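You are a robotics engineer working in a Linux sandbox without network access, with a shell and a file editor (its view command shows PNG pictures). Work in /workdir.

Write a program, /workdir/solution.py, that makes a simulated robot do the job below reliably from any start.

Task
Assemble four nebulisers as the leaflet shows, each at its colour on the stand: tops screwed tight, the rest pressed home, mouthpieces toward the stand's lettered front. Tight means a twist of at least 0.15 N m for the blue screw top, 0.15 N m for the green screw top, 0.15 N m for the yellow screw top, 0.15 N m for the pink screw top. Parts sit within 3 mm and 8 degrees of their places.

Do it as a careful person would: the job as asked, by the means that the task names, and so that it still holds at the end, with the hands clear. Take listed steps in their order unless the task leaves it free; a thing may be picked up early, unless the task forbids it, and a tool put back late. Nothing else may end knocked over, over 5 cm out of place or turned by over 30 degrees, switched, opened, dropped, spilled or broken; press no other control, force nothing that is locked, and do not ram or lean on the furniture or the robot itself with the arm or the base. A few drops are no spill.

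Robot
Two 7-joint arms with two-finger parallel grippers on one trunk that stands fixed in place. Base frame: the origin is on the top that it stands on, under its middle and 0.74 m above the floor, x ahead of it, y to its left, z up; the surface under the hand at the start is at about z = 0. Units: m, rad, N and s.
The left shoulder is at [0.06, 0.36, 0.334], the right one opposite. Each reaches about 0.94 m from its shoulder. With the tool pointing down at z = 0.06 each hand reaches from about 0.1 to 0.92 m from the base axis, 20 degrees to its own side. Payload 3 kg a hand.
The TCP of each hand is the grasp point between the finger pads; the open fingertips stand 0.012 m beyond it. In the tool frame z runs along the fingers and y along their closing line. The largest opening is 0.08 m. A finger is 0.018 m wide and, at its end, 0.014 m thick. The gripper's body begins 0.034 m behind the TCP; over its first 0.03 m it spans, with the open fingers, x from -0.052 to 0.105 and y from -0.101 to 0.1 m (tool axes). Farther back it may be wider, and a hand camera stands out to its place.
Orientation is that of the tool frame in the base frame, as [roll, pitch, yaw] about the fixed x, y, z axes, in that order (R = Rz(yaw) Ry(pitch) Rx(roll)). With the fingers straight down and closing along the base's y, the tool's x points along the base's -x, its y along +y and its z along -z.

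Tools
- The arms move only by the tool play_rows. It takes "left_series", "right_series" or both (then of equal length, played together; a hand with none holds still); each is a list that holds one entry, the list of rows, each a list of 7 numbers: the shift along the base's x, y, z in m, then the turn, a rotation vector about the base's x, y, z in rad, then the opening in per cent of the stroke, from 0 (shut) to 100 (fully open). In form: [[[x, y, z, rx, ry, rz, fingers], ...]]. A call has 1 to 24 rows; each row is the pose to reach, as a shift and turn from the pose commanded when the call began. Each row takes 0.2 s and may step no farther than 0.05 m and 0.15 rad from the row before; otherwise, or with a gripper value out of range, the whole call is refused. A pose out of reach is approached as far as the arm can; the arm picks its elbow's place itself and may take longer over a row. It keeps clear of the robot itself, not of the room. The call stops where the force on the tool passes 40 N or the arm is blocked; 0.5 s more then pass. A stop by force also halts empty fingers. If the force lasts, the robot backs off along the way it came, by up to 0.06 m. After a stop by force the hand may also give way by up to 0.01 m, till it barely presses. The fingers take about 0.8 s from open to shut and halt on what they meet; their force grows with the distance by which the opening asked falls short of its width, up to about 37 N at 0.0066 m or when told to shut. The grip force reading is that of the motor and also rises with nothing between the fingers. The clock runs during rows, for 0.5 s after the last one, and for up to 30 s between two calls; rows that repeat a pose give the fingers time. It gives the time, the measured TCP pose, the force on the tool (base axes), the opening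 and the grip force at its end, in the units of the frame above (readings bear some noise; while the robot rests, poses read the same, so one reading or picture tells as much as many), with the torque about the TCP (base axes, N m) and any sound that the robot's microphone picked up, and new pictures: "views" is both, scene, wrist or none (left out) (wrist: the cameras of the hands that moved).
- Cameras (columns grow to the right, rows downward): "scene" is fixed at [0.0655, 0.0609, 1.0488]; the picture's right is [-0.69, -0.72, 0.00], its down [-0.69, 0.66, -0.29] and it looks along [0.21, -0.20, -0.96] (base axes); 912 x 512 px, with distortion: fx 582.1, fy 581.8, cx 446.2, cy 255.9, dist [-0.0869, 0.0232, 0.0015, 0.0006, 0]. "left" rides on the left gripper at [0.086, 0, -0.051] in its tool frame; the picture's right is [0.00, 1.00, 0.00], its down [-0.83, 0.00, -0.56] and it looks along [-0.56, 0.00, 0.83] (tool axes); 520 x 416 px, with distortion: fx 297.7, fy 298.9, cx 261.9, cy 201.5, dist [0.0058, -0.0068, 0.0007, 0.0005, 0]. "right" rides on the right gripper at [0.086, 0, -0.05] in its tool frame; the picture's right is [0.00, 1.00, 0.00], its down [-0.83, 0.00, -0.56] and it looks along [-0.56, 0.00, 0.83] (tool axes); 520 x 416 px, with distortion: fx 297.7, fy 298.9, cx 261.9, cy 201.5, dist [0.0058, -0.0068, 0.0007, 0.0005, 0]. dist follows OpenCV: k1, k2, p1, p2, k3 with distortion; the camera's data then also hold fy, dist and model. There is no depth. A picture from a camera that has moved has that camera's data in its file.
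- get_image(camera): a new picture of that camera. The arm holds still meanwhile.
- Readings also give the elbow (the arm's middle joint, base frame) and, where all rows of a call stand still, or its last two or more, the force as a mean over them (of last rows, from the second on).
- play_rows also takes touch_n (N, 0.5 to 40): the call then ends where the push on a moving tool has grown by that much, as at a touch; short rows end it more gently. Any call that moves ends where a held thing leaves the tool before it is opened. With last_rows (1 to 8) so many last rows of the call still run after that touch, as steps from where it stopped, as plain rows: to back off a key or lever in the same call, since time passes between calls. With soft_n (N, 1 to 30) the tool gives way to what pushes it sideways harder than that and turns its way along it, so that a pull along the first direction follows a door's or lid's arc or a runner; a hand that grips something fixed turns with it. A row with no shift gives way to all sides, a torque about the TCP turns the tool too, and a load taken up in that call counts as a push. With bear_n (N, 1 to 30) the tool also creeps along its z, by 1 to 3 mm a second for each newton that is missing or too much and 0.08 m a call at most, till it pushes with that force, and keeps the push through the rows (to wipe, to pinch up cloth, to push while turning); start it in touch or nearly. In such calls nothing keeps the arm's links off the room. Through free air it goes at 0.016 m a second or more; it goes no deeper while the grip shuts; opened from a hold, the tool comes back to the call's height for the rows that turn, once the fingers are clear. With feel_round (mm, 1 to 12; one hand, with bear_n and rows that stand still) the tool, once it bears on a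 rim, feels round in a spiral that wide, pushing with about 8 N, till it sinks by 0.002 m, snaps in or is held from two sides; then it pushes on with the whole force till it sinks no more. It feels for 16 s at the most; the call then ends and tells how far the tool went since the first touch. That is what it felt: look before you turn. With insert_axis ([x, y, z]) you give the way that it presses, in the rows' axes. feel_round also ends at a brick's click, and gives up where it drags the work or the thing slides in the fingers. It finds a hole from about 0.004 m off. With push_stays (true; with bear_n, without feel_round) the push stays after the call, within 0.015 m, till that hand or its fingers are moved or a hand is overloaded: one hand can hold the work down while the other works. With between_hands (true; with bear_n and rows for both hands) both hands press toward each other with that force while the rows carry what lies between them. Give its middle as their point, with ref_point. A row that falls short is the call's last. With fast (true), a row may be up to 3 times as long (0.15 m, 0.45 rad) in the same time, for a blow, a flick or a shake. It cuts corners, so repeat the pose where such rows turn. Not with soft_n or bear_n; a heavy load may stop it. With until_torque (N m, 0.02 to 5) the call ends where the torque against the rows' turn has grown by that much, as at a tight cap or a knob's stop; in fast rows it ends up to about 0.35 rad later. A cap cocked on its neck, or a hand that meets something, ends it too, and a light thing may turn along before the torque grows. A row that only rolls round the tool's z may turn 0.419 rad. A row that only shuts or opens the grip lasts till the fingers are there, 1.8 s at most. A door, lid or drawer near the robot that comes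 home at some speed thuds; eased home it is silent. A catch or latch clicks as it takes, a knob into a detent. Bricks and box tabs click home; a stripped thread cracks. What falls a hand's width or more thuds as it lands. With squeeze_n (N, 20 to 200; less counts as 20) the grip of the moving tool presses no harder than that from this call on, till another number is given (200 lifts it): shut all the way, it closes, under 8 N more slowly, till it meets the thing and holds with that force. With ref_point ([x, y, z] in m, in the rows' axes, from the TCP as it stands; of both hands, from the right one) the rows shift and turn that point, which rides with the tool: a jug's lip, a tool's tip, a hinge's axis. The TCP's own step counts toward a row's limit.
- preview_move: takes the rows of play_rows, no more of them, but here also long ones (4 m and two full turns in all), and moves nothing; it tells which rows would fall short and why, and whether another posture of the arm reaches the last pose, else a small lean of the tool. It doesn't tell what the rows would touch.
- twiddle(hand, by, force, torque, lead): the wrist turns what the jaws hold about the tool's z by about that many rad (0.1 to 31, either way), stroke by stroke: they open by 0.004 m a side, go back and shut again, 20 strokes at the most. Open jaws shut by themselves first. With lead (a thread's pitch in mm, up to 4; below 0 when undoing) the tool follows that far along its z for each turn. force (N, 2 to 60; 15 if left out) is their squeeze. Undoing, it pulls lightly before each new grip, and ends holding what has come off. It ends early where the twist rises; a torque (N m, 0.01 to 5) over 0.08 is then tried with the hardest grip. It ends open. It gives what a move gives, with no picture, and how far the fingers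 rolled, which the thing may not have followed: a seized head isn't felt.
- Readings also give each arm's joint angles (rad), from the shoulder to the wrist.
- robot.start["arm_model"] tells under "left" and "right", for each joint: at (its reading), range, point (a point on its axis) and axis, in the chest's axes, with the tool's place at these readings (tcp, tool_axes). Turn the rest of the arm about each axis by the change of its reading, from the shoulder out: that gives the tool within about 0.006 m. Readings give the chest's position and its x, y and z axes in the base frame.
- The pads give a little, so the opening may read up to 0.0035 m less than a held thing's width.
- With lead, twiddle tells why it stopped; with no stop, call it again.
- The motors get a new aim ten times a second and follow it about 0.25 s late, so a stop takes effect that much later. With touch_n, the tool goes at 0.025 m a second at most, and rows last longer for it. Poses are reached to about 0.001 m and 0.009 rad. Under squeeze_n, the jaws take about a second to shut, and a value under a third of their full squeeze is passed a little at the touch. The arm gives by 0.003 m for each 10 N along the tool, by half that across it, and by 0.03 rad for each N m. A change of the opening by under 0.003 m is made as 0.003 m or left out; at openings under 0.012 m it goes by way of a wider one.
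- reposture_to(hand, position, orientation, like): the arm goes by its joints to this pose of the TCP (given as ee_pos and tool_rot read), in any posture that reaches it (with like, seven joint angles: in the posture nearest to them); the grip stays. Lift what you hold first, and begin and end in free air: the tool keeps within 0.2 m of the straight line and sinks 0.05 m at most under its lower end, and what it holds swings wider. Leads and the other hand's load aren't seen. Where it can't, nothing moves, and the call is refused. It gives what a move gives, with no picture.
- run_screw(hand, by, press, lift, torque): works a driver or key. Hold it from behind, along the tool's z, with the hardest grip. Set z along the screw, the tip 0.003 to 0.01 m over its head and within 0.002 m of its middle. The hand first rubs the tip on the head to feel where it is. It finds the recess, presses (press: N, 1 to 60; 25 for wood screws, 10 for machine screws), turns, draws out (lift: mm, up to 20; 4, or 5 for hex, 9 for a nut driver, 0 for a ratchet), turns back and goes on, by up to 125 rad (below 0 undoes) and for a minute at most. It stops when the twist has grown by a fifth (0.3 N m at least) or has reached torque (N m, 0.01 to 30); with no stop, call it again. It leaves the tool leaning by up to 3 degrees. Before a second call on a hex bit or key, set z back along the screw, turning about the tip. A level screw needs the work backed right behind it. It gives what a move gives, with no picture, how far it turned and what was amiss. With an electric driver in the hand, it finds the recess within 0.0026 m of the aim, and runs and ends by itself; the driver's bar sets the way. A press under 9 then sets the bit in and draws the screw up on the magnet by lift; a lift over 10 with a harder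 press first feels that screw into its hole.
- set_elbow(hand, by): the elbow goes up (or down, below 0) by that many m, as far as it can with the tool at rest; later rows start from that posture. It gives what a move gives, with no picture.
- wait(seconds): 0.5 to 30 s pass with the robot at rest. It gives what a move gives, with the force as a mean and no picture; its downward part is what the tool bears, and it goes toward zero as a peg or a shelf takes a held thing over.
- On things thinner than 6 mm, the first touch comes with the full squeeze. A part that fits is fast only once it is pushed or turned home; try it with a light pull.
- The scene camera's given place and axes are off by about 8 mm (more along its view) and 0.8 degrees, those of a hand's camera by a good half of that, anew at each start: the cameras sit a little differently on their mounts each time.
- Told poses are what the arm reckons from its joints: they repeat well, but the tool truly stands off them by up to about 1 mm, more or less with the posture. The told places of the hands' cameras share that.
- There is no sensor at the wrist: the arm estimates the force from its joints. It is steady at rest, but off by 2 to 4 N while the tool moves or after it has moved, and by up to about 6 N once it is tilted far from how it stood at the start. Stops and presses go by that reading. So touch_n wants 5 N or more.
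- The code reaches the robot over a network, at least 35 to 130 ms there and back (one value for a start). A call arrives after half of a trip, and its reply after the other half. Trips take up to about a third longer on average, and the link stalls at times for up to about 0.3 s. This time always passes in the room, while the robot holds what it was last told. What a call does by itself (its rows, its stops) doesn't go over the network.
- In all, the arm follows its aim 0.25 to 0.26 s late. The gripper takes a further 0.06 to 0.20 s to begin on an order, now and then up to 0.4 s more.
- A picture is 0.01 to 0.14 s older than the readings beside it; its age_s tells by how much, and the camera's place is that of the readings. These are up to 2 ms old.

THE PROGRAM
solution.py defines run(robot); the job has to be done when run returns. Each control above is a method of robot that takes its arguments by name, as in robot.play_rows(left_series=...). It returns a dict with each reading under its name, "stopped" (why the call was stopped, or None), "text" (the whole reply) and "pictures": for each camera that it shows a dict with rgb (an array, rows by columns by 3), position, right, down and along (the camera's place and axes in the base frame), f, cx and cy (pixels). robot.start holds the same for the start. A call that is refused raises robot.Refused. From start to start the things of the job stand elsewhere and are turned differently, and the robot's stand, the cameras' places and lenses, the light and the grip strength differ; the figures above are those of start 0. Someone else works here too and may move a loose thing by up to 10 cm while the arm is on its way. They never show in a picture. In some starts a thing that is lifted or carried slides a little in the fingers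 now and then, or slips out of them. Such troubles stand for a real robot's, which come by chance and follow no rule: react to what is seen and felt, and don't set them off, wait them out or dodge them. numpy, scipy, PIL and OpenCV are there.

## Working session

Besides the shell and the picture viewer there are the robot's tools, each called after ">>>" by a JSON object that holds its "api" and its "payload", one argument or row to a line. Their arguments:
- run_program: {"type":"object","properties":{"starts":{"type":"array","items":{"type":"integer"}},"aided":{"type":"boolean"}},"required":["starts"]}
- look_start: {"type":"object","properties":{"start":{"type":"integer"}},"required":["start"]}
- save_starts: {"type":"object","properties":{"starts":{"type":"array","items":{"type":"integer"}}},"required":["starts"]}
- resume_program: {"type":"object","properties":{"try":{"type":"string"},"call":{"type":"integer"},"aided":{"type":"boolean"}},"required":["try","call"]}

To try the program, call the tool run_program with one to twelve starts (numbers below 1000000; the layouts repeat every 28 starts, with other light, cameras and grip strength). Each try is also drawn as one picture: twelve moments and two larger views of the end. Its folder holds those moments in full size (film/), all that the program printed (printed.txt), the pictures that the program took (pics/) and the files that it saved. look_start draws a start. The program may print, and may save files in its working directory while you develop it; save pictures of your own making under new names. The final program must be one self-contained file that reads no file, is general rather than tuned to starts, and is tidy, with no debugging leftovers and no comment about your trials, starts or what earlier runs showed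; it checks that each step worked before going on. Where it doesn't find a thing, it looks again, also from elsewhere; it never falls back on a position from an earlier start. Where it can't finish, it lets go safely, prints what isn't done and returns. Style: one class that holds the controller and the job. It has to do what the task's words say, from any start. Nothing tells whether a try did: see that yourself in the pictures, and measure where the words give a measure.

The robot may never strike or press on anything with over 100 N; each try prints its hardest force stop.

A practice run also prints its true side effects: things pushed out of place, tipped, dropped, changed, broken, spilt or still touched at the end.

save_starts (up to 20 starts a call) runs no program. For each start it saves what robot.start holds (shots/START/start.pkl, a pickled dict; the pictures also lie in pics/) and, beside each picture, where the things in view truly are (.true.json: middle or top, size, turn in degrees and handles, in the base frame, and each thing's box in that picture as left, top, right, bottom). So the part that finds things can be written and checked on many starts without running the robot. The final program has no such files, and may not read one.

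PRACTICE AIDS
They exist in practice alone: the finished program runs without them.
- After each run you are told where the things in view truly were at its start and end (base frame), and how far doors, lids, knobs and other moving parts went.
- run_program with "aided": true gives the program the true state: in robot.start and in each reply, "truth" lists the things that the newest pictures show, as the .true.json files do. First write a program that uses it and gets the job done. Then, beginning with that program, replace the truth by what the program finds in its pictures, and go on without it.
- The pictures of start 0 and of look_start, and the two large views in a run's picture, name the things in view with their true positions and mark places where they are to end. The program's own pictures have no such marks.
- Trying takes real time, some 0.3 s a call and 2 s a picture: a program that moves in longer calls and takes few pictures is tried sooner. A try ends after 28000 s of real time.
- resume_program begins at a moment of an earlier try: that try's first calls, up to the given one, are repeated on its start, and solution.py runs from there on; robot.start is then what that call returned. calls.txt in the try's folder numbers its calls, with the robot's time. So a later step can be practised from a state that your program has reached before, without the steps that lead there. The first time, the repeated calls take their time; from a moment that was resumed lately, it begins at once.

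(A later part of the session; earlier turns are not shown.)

```bash
cd /workdir && wc -l src/*.py && cat src/00_head.py src/05_things.py src/10_init.py
```

```text
  101 src/00_head.py
  120 src/05_things.py
   66 src/10_init.py
  299 src/20_motion.py
  197 src/30_fit.py
  259 src/40_find.py
   91 src/50_survey.py
  176 src/60_ways.py
  376 src/70_job.py
 1685 total
"""Assemble four nebulisers on their stand, in the order of the leaflet.

The hand cameras are calibrated on the stand's labels. Parts are found by
fitting their outlines to the pictures, and every move is checked against a
model of the arms and of what stands on the table.
"""
import heapq
from collections import deque
from contextlib import suppress
from functools import partial
from itertools import combinations, product
from types import SimpleNamespace as Record

import cv2
import numpy as np
from scipy import ndimage
from scipy.spatial.transform import Rotation

# ---- The robot (metres, radians) ----
SIDE = {"left": 1, "right": -1}
OTHER = {"left": "right", "right": "left"}
SHOULDER = {hand: np.array([0.06, 0.36 * side, 0.334]) for hand, side in SIDE.items()}
JOINT_SIGN = {"left": np.array([-1, 1, -1, 1, -1, 1, -1.0]), "right": np.ones(7)}
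UPPER_ARM = np.array([0.0825, 0, 0.316])
FOREARM = np.array([-0.0825, 0, 0.384])
WRIST_TO_TCP = np.array([-0.088, 0, 0.207])
DOWN = np.diag([-1.0, 1.0, -1.0])
UP = np.array([0, 0, 1.0])
STROKE = 0.08
CAMERA_AT = np.array([0.086, 0, -0.05])
CAMERA_LEAN = 0.597
# Boxes (low corner, high corner) in the tool frame; a finger's y counts from its pad.
HAND_BOXES = np.array([
    [[-0.023, -0.102, -0.070], [0.023, 0.102, -0.034]],
    [[-0.033, -0.102, -0.100], [0.033, 0.102, -0.070]],
    [[-0.046, -0.090, -0.140], [0.046, 0.090, -0.100]],
    [[-0.053, -0.021, -0.086], [-0.020, 0.021, -0.044]],
    [[0.030, -0.007, -0.095], [0.070, 0.007, -0.062]],
    [[0.070, -0.014, -0.079], [0.106, 0.014, -0.045]]])
FINGER_BOXES = np.array([
    [[-0.009, 0.000, -0.009], [0.009, 0.015, 0.012]],
    [[-0.010, 0.003, -0.021], [0.010, 0.021, -0.009]],
    [[-0.011, 0.006, -0.034], [0.011, 0.027, -0.021]]])
CORNERS = np.array(list(product((-1, 1), repeat=3)))
# Balls (x, y, z, radius) round the camera mast between the arms.
MAST = np.array([[0, 0, 0.03, 0.045], [0.035, 0, 0.08, 0.035]]
                + [[-0.15 * z, 0, z, 0.025] for z in np.arange(0.1, 0.95, 0.04)])
SHORT_LEG = 0.5
RETREAT = 0.05
GIVE = 0.0003
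# How far a camera may be off: its place, its turn, focal length, middle, and the bias of edges in pixels.
LENS_PLAY = [0.005] * 3 + [0.01] * 3 + [0.01, 2.5, 2.5, 0.5]
SHAKE = 0.0005


def turn(axis, angle):
    """Rotation matrices about the x, y or z axis, for one angle or many."""
    angle = np.asarray(angle, float)
    i, j = {"x": (1, 2), "y": (2, 0), "z": (0, 1)}[axis]
    matrix = np.tile(np.eye(3), angle.shape + (1, 1))
    matrix[..., i, i] = matrix[..., j, j] = np.cos(angle)
    matrix[..., j, i] = np.sin(angle)
    matrix[..., i, j] = -np.sin(angle)
    return matrix


def spin(vector):
    return Rotation.from_rotvec(vector).as_matrix()


def rotvec(matrix):
    return Rotation.from_matrix(matrix).as_rotvec()


def length(vectors):
    return np.sqrt(np.sum(np.square(vectors), axis=-1))


def righted(R):
    """Axes turned the shortest way so that their z points up."""
    return spin(np.cross(R[:, 2], UP) / np.sinc(np.arccos(min(1, R[2, 2])) / np.pi)) @ R


def tool(yaw, lean=0.0):
    """Fingers down, the hand leaning over toward yaw; a positive lean raises the camera."""
    return turn("z", yaw) @ turn("y", lean) @ DOWN


def ball_gaps(first, second):
    """Least gap between each set of balls in first (..., n, 4) and the balls second (m, 4)."""
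    if not len(second):
        return np.ones(first.shape[:-2])
    a, b = first[..., :3], second[:, :3]
    square = (a * a).sum(-1)[..., None] + (b * b).sum(-1) - 2 * a @ b.T
    return (np.sqrt(np.maximum(square, 0)) - first[..., 3:] - second[:, 3]).min(axis=(-2, -1))


def balls(points, radius):
    points = np.reshape(points, (-1, 3))
    return np.column_stack([points, np.full(len(points), radius)])



# ---- The things ----
HUES = {"blue": 214, "green": 131, "yellow": 47, "pink": 343}
COLOURS = tuple(HUES)
LEAFLET_WIDTH = 0.42
# The table reaches at least this far to either side of the leaflet's middle.
TABLE_HALF = 0.52
TRAY_FLOOR = 0.004
SLAB_TOP = 0.022
SLAB_HALF = np.array([0.155, 0.04])
PEG_TOP = 0.0345
PEGS = {colour: np.array([0.075 * (i - 1.5), 0, 0]) for i, colour in enumerate(COLOURS)}
CIRCLE = turn("z", np.arange(32) * np.pi / 16)[:, :, 0]


def lathe(*profile):
    """A convex piece turned from (height, radius) pairs in millimetres."""
    return np.vstack([radius * CIRCLE + height * UP for height, radius in profile]) / 1000


def label(colour):
    corners = np.array([[-1, -1, 0], [1, -1, 0], [1, 1, 0], [-1, 1, 0]])
    return PEGS[colour] + [0, -0.03, 0.0024] + corners * [0.01975, 0.0069, 0]


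SPOUT = lathe((0, 12.8), (32, 12.8)) * [1, 0.65, 1] @ turn("x", 0.75).T + 0.0224 * UP
# Each part as convex pieces, with its foot at the origin and its axis along z.
SHAPES = {
    "cup": [lathe((0, 16.5), (2.5, 18), (30, 18), (40.3, 17.5))],
    "cone": [lathe((0, 10.7), (3.5, 10.7)), lathe((3.5, 6.6), (36, 6.6), (38, 5.8))],
    "top": [lathe((0, 21.8), (15.3, 21.8), (21, 10.9)), lathe((21, 10.9), (40.5, 10.9))],
    "valve": [lathe((0, 14.3), (15, 14.5)), lathe((15, 14.5), (17, 17), (25, 17), (28, 9)),
              lathe((28, 8.9), (39, 8.9))],
    "mouthpiece": [lathe((0, 13), (23.7, 13), (29.7, 9.5)), SPOUT],
    "mask": [lathe((0, 13), (18, 13)), lathe((18, 13), (38.4, 24)), lathe((38.4, 26), (43.7, 26.1), (46, 22))],
    "stand": [label(colour) for colour in COLOURS]}
MIDDLES = {kind: (np.vstack(pieces).min(0) + np.vstack(pieces).max(0)) / 2 for kind, pieces in SHAPES.items()}
# The ways a part can rest besides upright: its tilt, and its roll about its own axis, in degrees.
RESTS = {
    "cup": [(90, 0), (180, 0)],
    "cone": [(96, 0)],
    "top": [(112, 0), (90, 0), (180, 0)],
    "valve": [(85, 0), (124, 0), (180, 0)],
    "mouthpiece": [(90, 0), (90, 180), (70, 90), (90, -90), (135, -90)],
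    "mask": [(71, 0), (180, 0)]}
ENDS = {"blue": "mouthpiece", "green": "mouthpiece", "yellow": "mask", "pink": "mask"}
# The leaflet's steps, as the kind of part and the colour of its place.
STEPS = ([(kind, colour) for kind in ("cup", "cone", "top", "valve") for colour in COLOURS]
         + [(kind, colour) for colour, kind in ENDS.items()])
# Heights above the table of a seated part's foot, and of the tip that it goes over.
SEATS = {"cup": 0.022, "cone": 0.040, "top": 0.052, "valve": 0.078, "mouthpiece": 0.104, "mask": 0.104}
MOUTHS = {"cup": PEG_TOP, "cone": 0.063, "top": 0.078, "valve": 0.093, "mouthpiece": 0.117, "mask": 0.117}
# Where the fingers take a part, as height above its foot and width: standing, and fallen over.
GRIPS = {"cup": (0.030, 0.036), "cone": (0.038, 0.013), "top": (0.037, 0.022), "valve": (0.026, 0.034),
         "mouthpiece": (0.025, 0.026), "mask": (0.043, 0.052)}
FALLEN_GRIPS = {"cup": [(0.025, 0.036), (0.012, 0.036)], "cone": [(0.026, 0.013), (0.002, 0.021)],
                "top": [(0.031, 0.022), (0.008, 0.044)], "valve": [(0.021, 0.034)],
                "mouthpiece": [(0.015, 0.026), (0.011, 0.026)], "mask": [(0.041, 0.052), (0.009, 0.026)]}
# How far a part may be tilted when it is let go, and still fall back onto its foot.
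SETTLES = {"cup": 0.45, "cone": 0.36, "top": 0.72, "valve": 0.4, "mouthpiece": 0.22, "mask": 0.22}
# The leans of the hand that are tried for a standing part, to shift any part, and to turn one over.
STRAIGHT = (0, 0.2, -0.2, 0.35, -0.35, 0.5, -0.5)
GENTLE = (0, 0.25, -0.25, 0.45, -0.45, 0.6, -0.6, 0.75, 0.9, 1.05)
STEEP = (0.9, 0.75, 0.6, -0.6, -0.5, -0.4, -0.25)
SKIRT_GRIP = (0.011, 0.044)
THREAD = 0.004
TWIST = 0.3
YAWS = np.arange(24) * np.pi / 12
CELL = 0.003
GRID = np.stack(np.meshgrid(np.arange(-0.03, 0.64, CELL), np.arange(-0.78, 0.66, CELL), [0.0],
                            indexing="ij"), -1)[:, :, 0]


def lattice(*ranges):
    return np.stack(np.meshgrid(*[np.linspace(*each) for each in ranges]), -1).reshape(-1, len(ranges))


def skin(pieces):
    """Small balls spread over the surface of turned pieces."""
    points = []
    for piece in pieces:
        rings = piece.reshape(-1, len(CIRCLE), 3)[:, ::2]
        for low, high in zip(rings, rings[1:]):
            points += list(np.linspace(low, high, 2 + int(length(high - low).max() / 0.009)))
    return balls(np.unique(np.round(np.vstack(points), 4), axis=0), 0.0005)


SKINS = {kind: skin(pieces) for kind, pieces in SHAPES.items() if kind != "stand"}
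SKINS["stand"] = balls(np.vstack([lattice((-0.152, 0.152, 30), (-0.04, 0.035, 8), (-0.003, -0.003, 1)),
                                  lattice((-0.1125, 0.1125, 4), (0, 0, 1), (0.004, 0.01, 2))]), 0.003)


def skin_of(thing):
    return np.column_stack([SKINS[thing.kind][:, :3] @ thing.R.T + thing.p, SKINS[thing.kind][:, 3]])


def middle_of(thing):
    return thing.p + thing.R @ MIDDLES[thing.kind]


def tilt_of(thing):
    return np.arccos(np.clip(thing.R[2, 2], -1, 1))


def moved(thing, p, R):
    return Record(**{**vars(thing), "p": p, "R": R})


def standing(kind):
    """The tilts at which a part may be stood on the table, each with its cost."""
    return [(share * SETTLES[kind], 6 * share ** 2) for share in (0, 0.4, 0.7, 1)]


def resting(kind, colour, spot, R):
    """A part turned by R that rests with its lower portion round a spot."""
    points = SKINS[kind][:, :3] @ R.T
    lowest = points[:, 2].min()
    low = points[points[:, 2] < lowest + 0.022, :2]
    return Record(kind=kind, colour=colour, p=spot - np.append((low.min(0) + low.max(0)) / 2, lowest), R=R)


class Nebulisers:
    """The controller of both arms, and the job."""

    def __init__(self, robot):
        self.robot = robot
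        self.now = robot.start
        self.sounds = ""
        self.limits = {hand: np.array(robot.start["arm_model"][hand]["range"]).T for hand in SIDE}
        self.rest = {hand: np.array([-0.9, -0.62, 0, 2.7, 0, 1.06, -0.8]) for hand in SIDE}
        self.trail = {hand: deque(maxlen=6) for hand in SIDE}
        self.opening = {hand: STROKE for hand in SIDE}
        self.lens = {hand: np.zeros(10) for hand in SIDE}
        self.casts = {hand: [np.ones(3)] for hand in SIDE}
        self.stale = True
        self.shunned = []
        self.chores = 8
        self.stand = None
        self.parts = []
        self.fast = set()
        self.seated = []
        self.held = None
        self.bay = self.leaflet = None
        self.furnish(0.44, -0.04, 0.14)
        self.clutter = self.bumps = np.zeros((0, 4))
        self.level = np.zeros(GRID.shape[:2], bool)

    # ---- What stands where ----

    def furnish(self, x, y, doubt):
        """Note where the leaflet's lower edge has its middle, give or take the doubt along the table."""
        self.bay = Record(x=x, y=y, doubt=doubt)
        half = LEAFLET_WIDTH / 2 + doubt
        along, rise = lattice((-half, half, int(half / 0.008)), (0, 0.32, 21)).T
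        self.leaflet = balls(np.column_stack([x + 0.5 * rise, y + along, 0.866 * rise]), 0.006)

    def wall_gap(self, points):
        """How far points are from the wall, and from what stands or hangs before it past the table's ends."""
        ahead, aside = self.bay.x - points[..., 0], abs(points[..., 1] - self.bay.y)
        return np.minimum(ahead + 0.17, np.maximum(ahead, TABLE_HALF + 0.065 - self.bay.doubt / 4 - aside))

    def place_of(self, kind, colour, stand=None):
        """A part as it sits when it is home."""
        stand = stand or self.stand
        return Record(kind=kind, colour="white" if kind == "cone" else colour, R=stand.R,
                      p=stand.p + stand.R @ PEGS[colour] + (SEATS[kind] - SLAB_TOP) * UP)

    def things(self, without=None):
        """All that stands on the table and has a known outline."""
        return [part for part in self.parts if part is not without] + [self.stand] * bool(self.stand)

    def carried(self):
        """The held part in the base frame, or None."""
        if self.held:
            p, R = self.pose(self.held.hand)
            return moved(self.held, p + R @ self.held.p, R @ self.held.R)
        return None

    def load(self, hand):
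        return skin_of(self.held)[::3] if self.held and self.held.hand == hand else None

    def room(self, without=None):
        """Balls round everything that the arms must not touch."""
        things = self.things(without) + [self.place_of(*step) for step in self.seated]
        return np.vstack([self.leaflet, self.clutter, self.bumps] + [skin_of(thing) for thing in things])
```

```bash
cd /workdir && cat src/20_motion.py
```

```text
    # ---- Kinematics ----

    @staticmethod
    def frames(hand, q):
        """Places and axes of an arm's links, for one posture or many."""
        q = np.asarray(q) * JOINT_SIGN[hand]
        shoulder = turn("z", q[..., 0]) @ turn("y", q[..., 1])
        upper = shoulder @ turn("z", q[..., 2])
        fore = upper @ turn("y", q[..., 3]) @ turn("z", q[..., 4])
        last = fore @ turn("y", q[..., 5])
        elbow = SHOULDER[hand] + upper @ UPPER_ARM
        wrist = elbow + upper @ turn("y", q[..., 3]) @ FOREARM
        return Record(shoulder=shoulder, upper=upper, fore=fore, elbow=elbow, wrist=wrist,
                      p=wrist + last @ WRIST_TO_TCP, R=last @ turn("z", q[..., 6]))

    def solutions(self, hand, p, R):
        """The postures that reach a pose, sampled along the last joint's range."""
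        low, high = self.limits[hand]
        q7 = np.linspace(low[6], high[6], 96) * JOINT_SIGN[hand][6]
        last = R @ turn("z", -q7)
        reach = p - last @ WRIST_TO_TCP - SHOULDER[hand]
        a, b = length(UPPER_ARM), length(FOREARM)
        bend = (length(reach) ** 2 - a * a - b * b) / (2 * a * b)
        q4 = (np.arccos(np.clip(bend, -1, 1)) + np.arctan2(UPPER_ARM[0], UPPER_ARM[2])
              - np.arctan2(FOREARM[0], FOREARM[2]))
        in_fore = turn("y", -q4) @ UPPER_ARM + FOREARM
        in_last = np.einsum("nij,ni->nj", last, reach)
        flex = in_fore[:, 2] / np.hypot(in_last[:, 0], in_last[:, 2])
        found = []
        for sign6 in (1, -1):
            q6 = sign6 * np.arccos(np.clip(flex, -1, 1)) - np.arctan2(in_last[:, 0], in_last[:, 2])
            q6 = (q6 + 1.8) % (2 * np.pi) - 1.8
            seen = np.einsum("nij,nj->ni", turn("y", q6), in_last)
            q5 = np.angle((in_fore[:, 0] + 1j * in_fore[:, 1]) * (seen[:, 0] - 1j * seen[:, 1]))
            upper = last @ turn("y", -q6) @ turn("z", -q5) @ turn("y", -q4)
            for sign2 in (1, -1):
                q1 = np.arctan2(sign2 * upper[:, 1, 2], sign2 * upper[:, 0, 2])
                q2 = sign2 * np.arccos(np.clip(upper[:, 2, 2], -1, 1))
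                q3 = np.arctan2(sign2 * upper[:, 2, 1], -sign2 * upper[:, 2, 0])
                q = np.stack([q1, q2, q3, q4, q5, q6, q7], 1) * JOINT_SIGN[hand]
                found.append(q[(abs(bend) < 1) & (abs(flex) < 1)])
        found = np.vstack(found)
        return found[((found > low + 0.02) & (found < high - 0.02)).all(1)]

    # ---- Clearances ----

    def links(self, hand, q):
        """Balls round an arm: those at its root, along its middle and at its end."""
        f = self.frames(hand, q)
        root = SHOULDER[hand] + 0 * f.p
        y2, y3, y5 = f.shoulder[..., 1], f.upper[..., 1], -SIDE[hand] * f.fore[..., 1]
        z3, z5, y7, z7 = f.upper[..., 2], f.fore[..., 2], f.R[..., 1], f.R[..., 2]
        groups = (
            [(root - drop * UP, r) for drop, r in
             ((0.31, 0.075), (0.25, 0.068), (0.19, 0.06), (0.13, 0.06), (0.07, 0.06))]
            + [(root + s * y2, 0.057) for s in (-0.06, 0, 0.06)]
            + [(root + s * z3, 0.058) for s in (0.08, 0.15, 0.22)],
            [(f.elbow + s * y3, 0.06) for s in (-0.055, 0.055)]
            + [(f.wrist - s * z5, 0.058) for s in (0.3, 0.22)],
            [(f.wrist - 0.14 * z5 + 0.07 * y5, 0.028), (f.wrist - 0.07 * z5 + 0.08 * y5, 0.028)]
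            + [(f.wrist + s * y5, 0.05) for s in (0, 0.07)]
            + [(f.p - s * z7, 0.047) for s in (0.245, 0.19, 0.135)])
        gripper = ([(f.p - 0.065 * z7 + s * y7, 0.034) for s in (-0.075, -0.025, 0.025, 0.075)]
                   + [(f.p + f.R @ [0.088, 0, -0.062], 0.022), (f.p + f.R @ [-0.035, 0, -0.065], 0.025),
                      (f.p - 0.005 * z7, 0.02)])
        return [np.stack([np.concatenate([c, np.full(c.shape[:-1] + (1,), r)], -1) for c, r in group], -2)
                for group in (*groups, gripper)]

    def own_gap(self, hand, q):
        """How much farther an arm is than it has to be from itself, the mast and the resting arm."""
        root, middle, end, gripper = self.links(hand, q)
        far = np.concatenate([end, gripper], -2)
        apart = length(far[..., :, None, :3] - root[..., None, :, :3]) - far[..., 3:] - root[..., None, :, 3]
        moving, other = np.concatenate([middle, far], -2), np.vstack(self.links(OTHER[hand], self.rest[OTHER[hand]]))
        return np.minimum.reduce([apart.min(axis=(-2, -1)) - 0.025, ball_gaps(moving, MAST) - 0.007,
                                  ball_gaps(moving, other) - 0.035])

    def arm_gap(self, hand, q, room):
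        """Gap between an arm's links and the table, the wall and what stands about."""
        moving = np.concatenate(self.links(hand, q)[1:3], -2)
        bounds = np.minimum(moving[..., 2], self.wall_gap(moving)) - moving[..., 3]
        return np.minimum(bounds.min(-1), ball_gaps(moving, room[room[:, 2] > 0.05][::2]) - 0.005)

    @staticmethod
    def hand_boxes(opening):
        finger = FINGER_BOXES + [0, opening / 2, 0]
        boxes = np.vstack([HAND_BOXES, finger, finger * [1, -1, 1]])
        return boxes.mean(1), abs(boxes[:, 1] - boxes[:, 0]) / 2

    def hand_gap(self, p, R, opening, room, load=None):
        """Gap between the gripper at one pose, with its load (balls), and the room."""
        middle, half = self.hand_boxes(opening)
        near = room[length(room[:, :3] - (p - 0.05 * R[:, 2])) < 0.15]
        corners = p + (middle + CORNERS[:, None] * half) @ R.T
        heights = corners[..., 2].min(0)
        gap = min(0.04, heights.min(), heights[:len(HAND_BOXES)].min() - TRAY_FLOOR, self.wall_gap(corners).min())
        if len(near):
            near = np.column_stack([(near[:, :3] - p) @ R, near[:, 3]])
            out = abs(near[:, None, :3] - middle) - half
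            apart = length(np.maximum(out, 0)) + np.minimum(out.max(-1), 0) - near[:, 3:]
            gap = min(gap, apart.min(), 1 if load is None else ball_gaps(load, near))
        if load is not None:
            gap = min(gap, (p[2] + load[:, :3] @ R[2]).min())
        return gap

    # ---- Planning ----

    def postures(self, hand, p, R, room):
        """The clear postures for a pose, and how awkward each one is."""
        q = self.solutions(hand, p, R)
        if not len(q):
            return q, np.zeros(0)
        low, high = self.limits[hand]
        own, arm = self.own_gap(hand, q), self.arm_gap(hand, q, room)
        slack = np.minimum(q - low, high - q) / [0.4, 0.4, 0.4, 0.12, 0.4, 0.3, 0.3]
        cost = (3 * (np.maximum(0, 1 - slack) ** 2).sum(1) + 6 * np.maximum(0, 1 - own / 0.03) ** 2
                + 4 * np.maximum(0, 1 - arm / 0.03) ** 2 + 0.12 * (q[:, [0, 2, 4]] ** 2).sum(1)
                + 3 * np.maximum(0, 1 - q[:, 3] / 2.0) + 3 * (0.66 - self.frames(hand, q).elbow[:, 2]))
        clear = (own > 0.002) & (arm > 0.005)
        return q[clear], cost[clear]

    def chain(self, hand, poses, room, start=None):
        """Cost and first posture of the best way through poses that needs no change of posture."""
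        later, total = None, None
        for p, R in reversed(poses):
            q, cost = self.postures(hand, p, R, room)
            cost = cost / len(poses)
            if later is not None and len(q):
                step = q[:, None] - later
                swing = length(step[..., :6])
                step_cost = np.where((swing < 1.1) & (abs(step[..., 6]) < 2.6), 2 * swing ** 2, np.inf)
                cost = cost + (step_cost + total).min(1)
            if not np.isfinite(cost).any():
                return np.inf, None
            later, total = q, cost
        if start is None:
            total = total + 0.15 * length(later - self.joints(hand))
        else:
            total = total + 0.3 * (np.square(later - start) @ [0.3, 1, 0.3, 1, 1, 1, 0.2])
        return total.min(), later[np.argmin(total)]

    def leg_gaps(self, hand, q, room):
        """For each posture, the gap to the robot itself and the gap to the room."""
        f = self.frames(hand, q)
        load = self.load(hand)
        gripper = [self.hand_gap(p, R, self.width(hand), room, load) for p, R in zip(f.p, f.R)]
        return self.own_gap(hand, q), np.minimum(self.arm_gap(hand, q, room), gripper)

    def leg_clear(self, hand, first, second, room):
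        """Whether moving the joints evenly from one posture to another is safe."""
        q = np.linspace(first, second, 4 + int(abs(second - first).max() / 0.05))
        p = self.frames(hand, q).p
        if (p[:, 2].min() < min(p[0, 2], p[-1, 2]) - 0.035
                or length(p - np.linspace(p[0], p[-1], len(p))).max() > 0.15):
            return False
        own, gaps = self.leg_gaps(hand, q, room)
        from_start, to_end = length(p - p[0]), length(p - p[-1])
        wanted = np.minimum(0.022, np.minimum(gaps[0] + 0.15 * from_start, gaps[-1] + 0.15 * to_end))
        return own.min() > min(0.008, own[0], own[-1]) - 0.003 and (gaps > wanted - 0.003).all()

    def stations(self, hand, q, room):
        """Postures by way of which an arm may leave a posture or come to it."""
        f = self.frames(hand, q)
        outward = (f.p - SHOULDER[hand]) * [1, 1, 0]
        freer = outward * max(0, 0.34 / length(outward) - 1) + [min(0, 0.42 - f.p[0]), 0, 0]
        nodes = []
        for shift in (0.05 * UP, 0.12 * UP, 0.05 * UP + freer, 0.16 * UP + freer):
            near, cost = self.postures(hand, f.p + shift, f.R, room)
            nodes += list(near[np.argsort(cost + 4 * length(near - q))[:1]])
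        for height, (x, y) in product((0.2, 0.33), ((0.36, 0.33), (0.34, 0.1), (0.27, 0.57))):
            near, cost = self.postures(hand, np.array([x, y * SIDE[hand], height]), DOWN, room)
            nodes += [np.append(best[:6], q[6]) for best in near[np.argsort(cost)[:1]]]
        return nodes

    def detours(self, hand, first, second, room):
        """Postures scattered round the way between two others that hold the hand well up in free air."""
        q = np.linspace(first, second, 400) + np.random.default_rng(0).normal(0, 0.4, (400, 7))
        q = np.clip(q, self.limits[hand][0] + 0.1, self.limits[hand][1] - 0.1)
        f = self.frames(hand, q)
        q = q[(abs(f.p - [0.3, 0, 0.27]) < [0.17, 0.68, 0.12]).all(1) & (f.R[:, 2, 2] < -0.5) & (abs(q[:, 1]) > 0.1)]
        return list(q[np.minimum(*self.leg_gaps(hand, q, room)) > 0.025])

    def route(self, hand, goal, refused):
        """Postures from the present one to the goal, joined by safe legs other than the refused ones."""
        room = self.room()
        nodes = [self.joints(hand), goal]
        if not refused and self.leg_clear(hand, *nodes, room):
            return nodes
        nodes += self.stations(hand, nodes[0], room) + self.stations(hand, goal, room) + list(self.trail[hand])
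        return (self.search(hand, nodes, refused, room)
                or self.search(hand, nodes + self.detours(hand, *nodes[:2], room), refused, room))

    def search(self, hand, nodes, refused, room):
        """The shortest safe way from the first of the postures to the second, or None."""
        queue, done = [(0.0, 0.0, [0])], set()
        while queue:
            _, cost, way = heapq.heappop(queue)
            here = nodes[way[-1]]
            if way[-1] in done or (len(way) > 1 and not self.leg_clear(hand, nodes[way[-2]], here, room)):
                continue
            if way[-1] == 1:
                return [nodes[i] for i in way]
            done.add(way[-1])
            for i, q in enumerate(nodes):
                if i not in done and not any(length(a - here) + length(b - q) < 0.3 for a, b in refused):
                    further = cost + 0.5 + length(q - here)
                    heapq.heappush(queue, (further + length(nodes[1] - q), further, way + [i]))
        return None

    # ---- Moving ----

    def call(self, control, **arguments):
        """Use one of the robot's controls and keep its readings."""
        self.now = getattr(self.robot, control)(**arguments)
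        self.sounds += str(self.now.get("heard") or "")
        if self.held and "left the tool" in (self.now["stopped"] or ""):
            raise RuntimeError("a part slipped out of the fingers")
        return self.now["stopped"]

    def pose(self, hand):
        return (np.array(self.now[hand + "_ee_pos"]),
                Rotation.from_euler("xyz", self.now[hand + "_tool_rot"]).as_matrix())

    def joints(self, hand):
        return np.array(self.now[hand + "_joint angles"])

    def width(self, hand):
        return self.now[hand + "_grip_width"]

    def rows(self, hand, shift=(0, 0, 0), twist=(0, 0, 0), stride=0.03, still=1):
        """The arguments of one call that shifts and turns a hand evenly, then stands still."""
        change = np.concatenate([shift, twist])
        count = int(np.clip(np.ceil(max(length(shift) / stride, length(twist) / 0.14)), 1, 24 - still))
        shares = np.minimum(1, np.arange(1, count + still + 1) / count)
        fingers = 100 * float(self.opening[hand]) / STROKE
        return {hand + "_series": [[(change * share).tolist() + [fingers] for share in shares]]}

    def play(self, hand, shift=(0, 0, 0), twist=(0, 0, 0), stride=0.03, still=1, **options):
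        return self.call("play_rows", views="none", **self.rows(hand, shift, twist, stride, still), **options)

    def move(self, hand, p, R=None, within=0.003, stride=0.03):
        """Go straight to a pose through free air; tell whether the hand got there."""
        R = self.pose(hand)[1] if R is None else R
        for attempt in range(5):
            here, turned = self.pose(hand)
            shift, twist = p - here, rotvec(R @ turned.T)
            if attempt == 4 or (length(shift) < within and length(twist) < 0.006 + 8 * within):
                break
            if self.play(hand, shift, twist, stride):
                raise RuntimeError("the arm was stopped on its way")
        return length(shift) < max(within, 0.002) and length(twist) < 0.04

    def fingers(self, hand, opening):
        self.opening[hand] = float(np.clip(opening, 0, STROKE))
        self.play(hand, still=0)

    def reposture(self, hand, q):
        f = self.frames(hand, q)
        return self.call("reposture_to", hand=hand, position=f.p.tolist(), like=q.tolist(),
                         orientation=Rotation.from_matrix(f.R).as_euler("xyz").tolist())

    def swing(self, hand, q, splits=3):
        """Move the joints evenly to a posture; a way that is refused is gone in short, straight pieces."""
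        f, before = self.frames(hand, q), self.joints(hand)
        try:
            stopped = self.reposture(hand, q)
        except self.robot.Refused:
            if abs(q - before)[:6].max() < SHORT_LEG and abs(q - before)[6] < 2 * SHORT_LEG:
                return self.move(hand, f.p, f.R)
            return (splits > 0 and self.swing(hand, (before + q) / 2, splits - 1)
                    and self.leg_clear(hand, self.joints(hand), q, self.room()) and self.swing(hand, q, splits - 1))
        if stopped:
            self.bumps = np.vstack([self.bumps, *self.links(hand, self.joints(hand))[2:]])
            self.reposture(hand, before)
            raise RuntimeError("the arm was stopped on its way")
        self.trail[hand].append(before)
        return True

    def travel(self, hand, goal):
        """Take an arm to a posture, the other one resting; tell whether it got there."""
        other = OTHER[hand]
        if goal is not self.rest[hand] and length(self.joints(other) - self.rest[other]) > 0.3:
            if not self.travel(other, self.rest[other]):
                return False
        refused = []
        for _ in range(6):
            way = self.route(hand, goal, refused)
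            if way is None:
                break
            for before, q in zip(way, way[1:]):
                if length(self.joints(hand) - before) > 0.3 and not self.leg_clear(hand, self.joints(hand), q, self.room()):
                    break
                if not self.swing(hand, q):
                    refused.append((self.joints(hand), q))
                    break
            else:
                self.call("wait", seconds=0.5)
                return True
        return False
```

```bash
cd /workdir && cat src/60_ways.py
```

```text
    # ---- Choosing how to take and put a part ----

    def dislike(self, hand, p, R):
        """The cost of a pose for being like those that have been tried in this step."""
        return sum(3 for own, at, axes in self.shunned
                   if own == hand and length(at - p) < 0.1 and np.trace(axes.T @ R) > 2.8)

    def handiest(self, hand, options, room, start=None):
        """Of the options (a pose each, with its opening, rise, retreat and cost), the cheapest that is clear."""
        for option in options:
            wrist = option.p - WRIST_TO_TCP[2] * option.R[:, 2] - SHOULDER[hand]
            strain = max(0, 0.3 - length(wrist[:2]), length(wrist) - 0.66)
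            option.cost += 15 * strain + self.dislike(hand, option.p, option.R)
        best, tries = None, 0
        for option in sorted(options, key=lambda option: option.cost):
            least = best.cost if best else np.inf
            if tries == 50 or least < option.cost + 0.8:
                break
            gap = self.hand_gap(option.p, option.R, option.opening, room)
            option.cost += 4 * max(0, 1 - gap / 0.006) ** 2
            poses = [(option.p + share * option.rise * UP, option.R) for share in (1, 0.5, 0)]
            between = [0.012 * UP, 0.028 * UP] + [-share * option.retreat * option.R[:, 2] for share in (0.4, 1)]
            if (gap > 0.0007 and option.cost + 0.8 < least and self.hand_gap(*poses[0], option.opening, room) > 0.004
                    and all(self.hand_gap(option.p + by, option.R, option.opening, room) > 0 for by in between)):
                tries += 1
                cost, option.q = self.chain(hand, poses, room, start)
                option.cost += cost
                if option.cost < least:
                    best = option
        return best

    @staticmethod
    def takes(part, lean, askew):
        """Groups of poses in which a hand that leans so can take a part; one grip to a group."""
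        axis = part.R[:, 2]
        if tilt_of(part) < 0.3:
            height, width = GRIPS[part.kind]
            if part.kind != "mouthpiece":
                # A hand that leans far may also take it with the fingertips alone.
                return [[Record(p=part.p + (height - back) * axis - back * R[:, 2], R=R, width=width)
                         for R in part.R @ tool(YAWS, lean)] for back in {0, 0.005 * (lean > 0.7)}]
            # Askew, the pads keep behind the spout so that they meet the round base.
            return [[Record(p=part.p + part.R @ [0, 0.012 * abs(by), height - 0.009 * abs(by)], width=width,
                            R=part.R @ tool(yaw + by, lean))] for yaw in YAWS[6::12] for by in {askew, -askew}]
        groups = []
        heading = np.arctan2(axis[1], axis[0])
        fingertip = 0.012 * np.cos(lean) + 0.009 * abs(np.sin(lean))
        for height, width in FALLEN_GRIPS[part.kind]:
            for yaws in [[heading], [heading + np.pi]] if axis[2] > -0.95 else [YAWS]:
                for depth in (0.009, 0.005, 0.002):
                    p = part.p + height * axis + (fingertip - depth) * UP
                    if p[2] - fingertip > skin_of(part)[:, 2].min() + 0.0015:
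                        groups.append([Record(p=p, R=tool(yaw, lean), width=width) for yaw in yaws])
        return groups

    def way(self, part, leans, goals, askew=0.0):
        """The handiest way to take a part and to put it at one of the goals, or None.

        goals gives, for the part as it is held, the poses at which it may be put.
        """
        room, others = self.room(), self.room(without=part)
        best = None
        for lean in leans:
            awkward = 8 * (abs(lean) - abs(leans[0])) * (leans[0] == 0)
            if best and best.cost < awkward + 3:
                break
            for hand in SIDE:
                for group in self.takes(part, lean, askew):
                    for take in group:
                        take.opening, take.rise, take.retreat, take.cost = take.width + 0.012, 0.07, 0, awkward
                    take = self.handiest(hand, group, room)
                    if take and (not best or take.cost + 1 < best.cost):
                        held = moved(part, (part.p - take.p) @ take.R, take.R.T @ part.R)
                        held.hand, held.width, held.lean, held.fallen = hand, take.width, lean, tilt_of(part) > 0.3
                        put = self.put(held, goals, others, take.q)
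                        if put and (not best or take.cost + put.cost < best.cost):
                            best = Record(part=part, held=held, take=take, put=put, goals=goals,
                                          cost=take.cost + put.cost)
        return best

    @staticmethod
    def holding(held, goal):
        """The hand's pose that brings the held part to a goal."""
        R = goal.R @ held.R.T
        return goal.p - R @ held.p, R

    def put(self, held, goals, room, start):
        options = []
        for goal, rise, cost in goals(held):
            p, R = self.holding(held, goal)
            options.append(Record(p=p, R=R, opening=held.width + 0.008, rise=rise, retreat=RETREAT, cost=cost))
        return self.handiest(held.hand, options, room, start)

    def seat_goals(self, kind, colour, held):
        """The poses of a part that rests on its place, with the rise that clears all the stacks."""
        place = self.place_of(kind, colour)
        tallest = max([MOUTHS[kind]] + [skin_of(self.place_of(*step))[:, 2].max() for step in self.seated])
        p = place.p + (THREAD if kind == "top" else 0.001) * UP
        return [(moved(place, p, place.R @ turn("z", yaw)), tallest + 0.018 - p[2], 0)
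                for yaw in ([0] if kind == "mouthpiece" and not held.fallen else YAWS)]

    def places(self, without=None):
        """Level spots with room round them, also when the nebulisers stand, and headings; the roomiest first."""
        room = np.vstack([self.room(without)] + [skin_of(self.place_of("top", colour)) for colour in COLOURS])
        room = room[room[:, 2] < 0.1]
        spots = GRID[::8, ::8][self.level[::8, ::8]]
        spots = spots[(abs(spots[:, 0] - 0.32) < 0.16) & (abs(spots[:, 1] - self.bay.y) < TABLE_HALF - 0.03)]
        rating = []
        for spot in spots:
            apart = length(room[:, :2] - spot[:2]) - room[:, 3]
            reach = min(length(spot[:2] - shoulder[:2]) for shoulder in SHOULDER.values())
            rating.append(min(0.12, apart[room[:, 2] > 0.02].min()) + 0.3 * min(0.06, apart.min())
                          + 0.5 * min(0, reach - 0.32) if apart.min() > 0.022 and reach > 0.26 else -1)
        chosen = []
        for i in np.argsort(rating)[::-1]:
            if rating[i] > 0.02 and len(chosen) < 12 and all(length(spots[i] - spot) > 0.06 for spot in chosen):
                chosen.append(spots[i])
        return [(spot, heading) for spot in chosen for heading in YAWS[::2]]

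    def hemmed_in(self, part):
        """Whether a mouthpiece stands where the nebulisers will keep a hand from coming straight down on it."""
        if part.kind != "mouthpiece" or tilt_of(part) > 0.3 or self.on_slab(part.p):
            return False
        stacks = np.vstack([skin_of(self.place_of("valve", colour)) for colour in COLOURS])
        return all(self.hand_gap(take.p, take.R, take.width + 0.012, stacks) < 0.006 for take, in self.takes(part, 0, 0))

    def table_goals(self, places, tilts, held):
        """The poses of a held part set down at the places (spot and heading), tipped to one of the tilts."""
        axis = tool(0, held.lean) @ held.R[:, 2]
        tipped = np.arctan2(axis[0], axis[2])
        goals = []
        for tilt, cost in tilts:
            for side in (1, -1):
                lean = held.lean + np.angle(np.exp(1j * (side * tilt - tipped)))
                if abs(lean) < 1.2 and (side * tipped >= 0 or abs(tipped) > 2.6):
                    for i, (spot, heading) in enumerate(places):
                        goal = resting(held.kind, held.colour, spot, tool(heading + np.pi * (side < 0), lean) @ held.R)
                        goals.append((goal, 0.06, cost + i / 60 + 6 * self.hemmed_in(goal)))
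        return goals

    def way_round(self, part):
        """A way to make a part easier to take: stand it up, lay it down or shift it."""
        tilt, room, places = tilt_of(part), self.room(without=part), self.places()
        if tilt < 0.3:
            goals = partial(self.table_goals, places, [(0, 0)])
            return next(filter(None, (self.way(part, GENTLE, goals, askew) for askew in (0, 0.25, 0.45))), None)
        up = tilt < 2.6 and self.way(part, STEEP, partial(self.table_goals, self.places(part), standing(part.kind)))
        if up and up.cost < 14:
            return up
        # A part is laid down only where a hand can lean far enough to stand it up.
        leaning = partial(Record, opening=0.06, rise=0.07, retreat=0, cost=0)
        places = [(spot, heading) for spot, heading in places if any(
            self.handiest(hand, [leaning(p=spot + 0.025 * UP, R=tool(heading, 0.85))], room) for hand in SIDE)]
        lying = np.radians(RESTS[part.kind][0][0])
        tilts = [(lying + by, 9 * by) for by in (0, 0.2, 0.4, 0.7)] + ([(tilt, 5)] if tilt < 2.6 else [])
        down = self.way(part, GENTLE if tilt < 2.6 else STEEP, partial(self.table_goals, places, tilts))
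        if down:
            down.cost += 12
        return min(filter(None, (up, down)), key=lambda way: way.cost, default=None)

    def best_way(self, part, goals):
        """The best way on with a part: to its goals, or round about, or else by moving a neighbour off."""
        if tilt_of(part) < 0.3:
            direct = self.way(part, STRAIGHT, goals)
            ways = [direct] if direct and direct.take.cost < 8.5 else [direct, self.way_round(part)]
            way = min(filter(None, ways), key=lambda way: way.take.cost - (way is direct), default=None)
        else:
            way = self.way_round(part)
            direct = None if way and way.cost < 14 else self.way(part, STEEP, goals)
            way = min(filter(None, (way, direct)), key=lambda way: way.cost + 4 * (way is direct), default=None)
        if way and way.take.cost < 20:
            return way
        near = [other for other in self.parts if 0 < length(middle_of(other) - middle_of(part)) < 0.11]
        near.sort(key=lambda other: length(middle_of(other) - middle_of(part)))
        return next(filter(None, map(self.way_round, near)), way)
```

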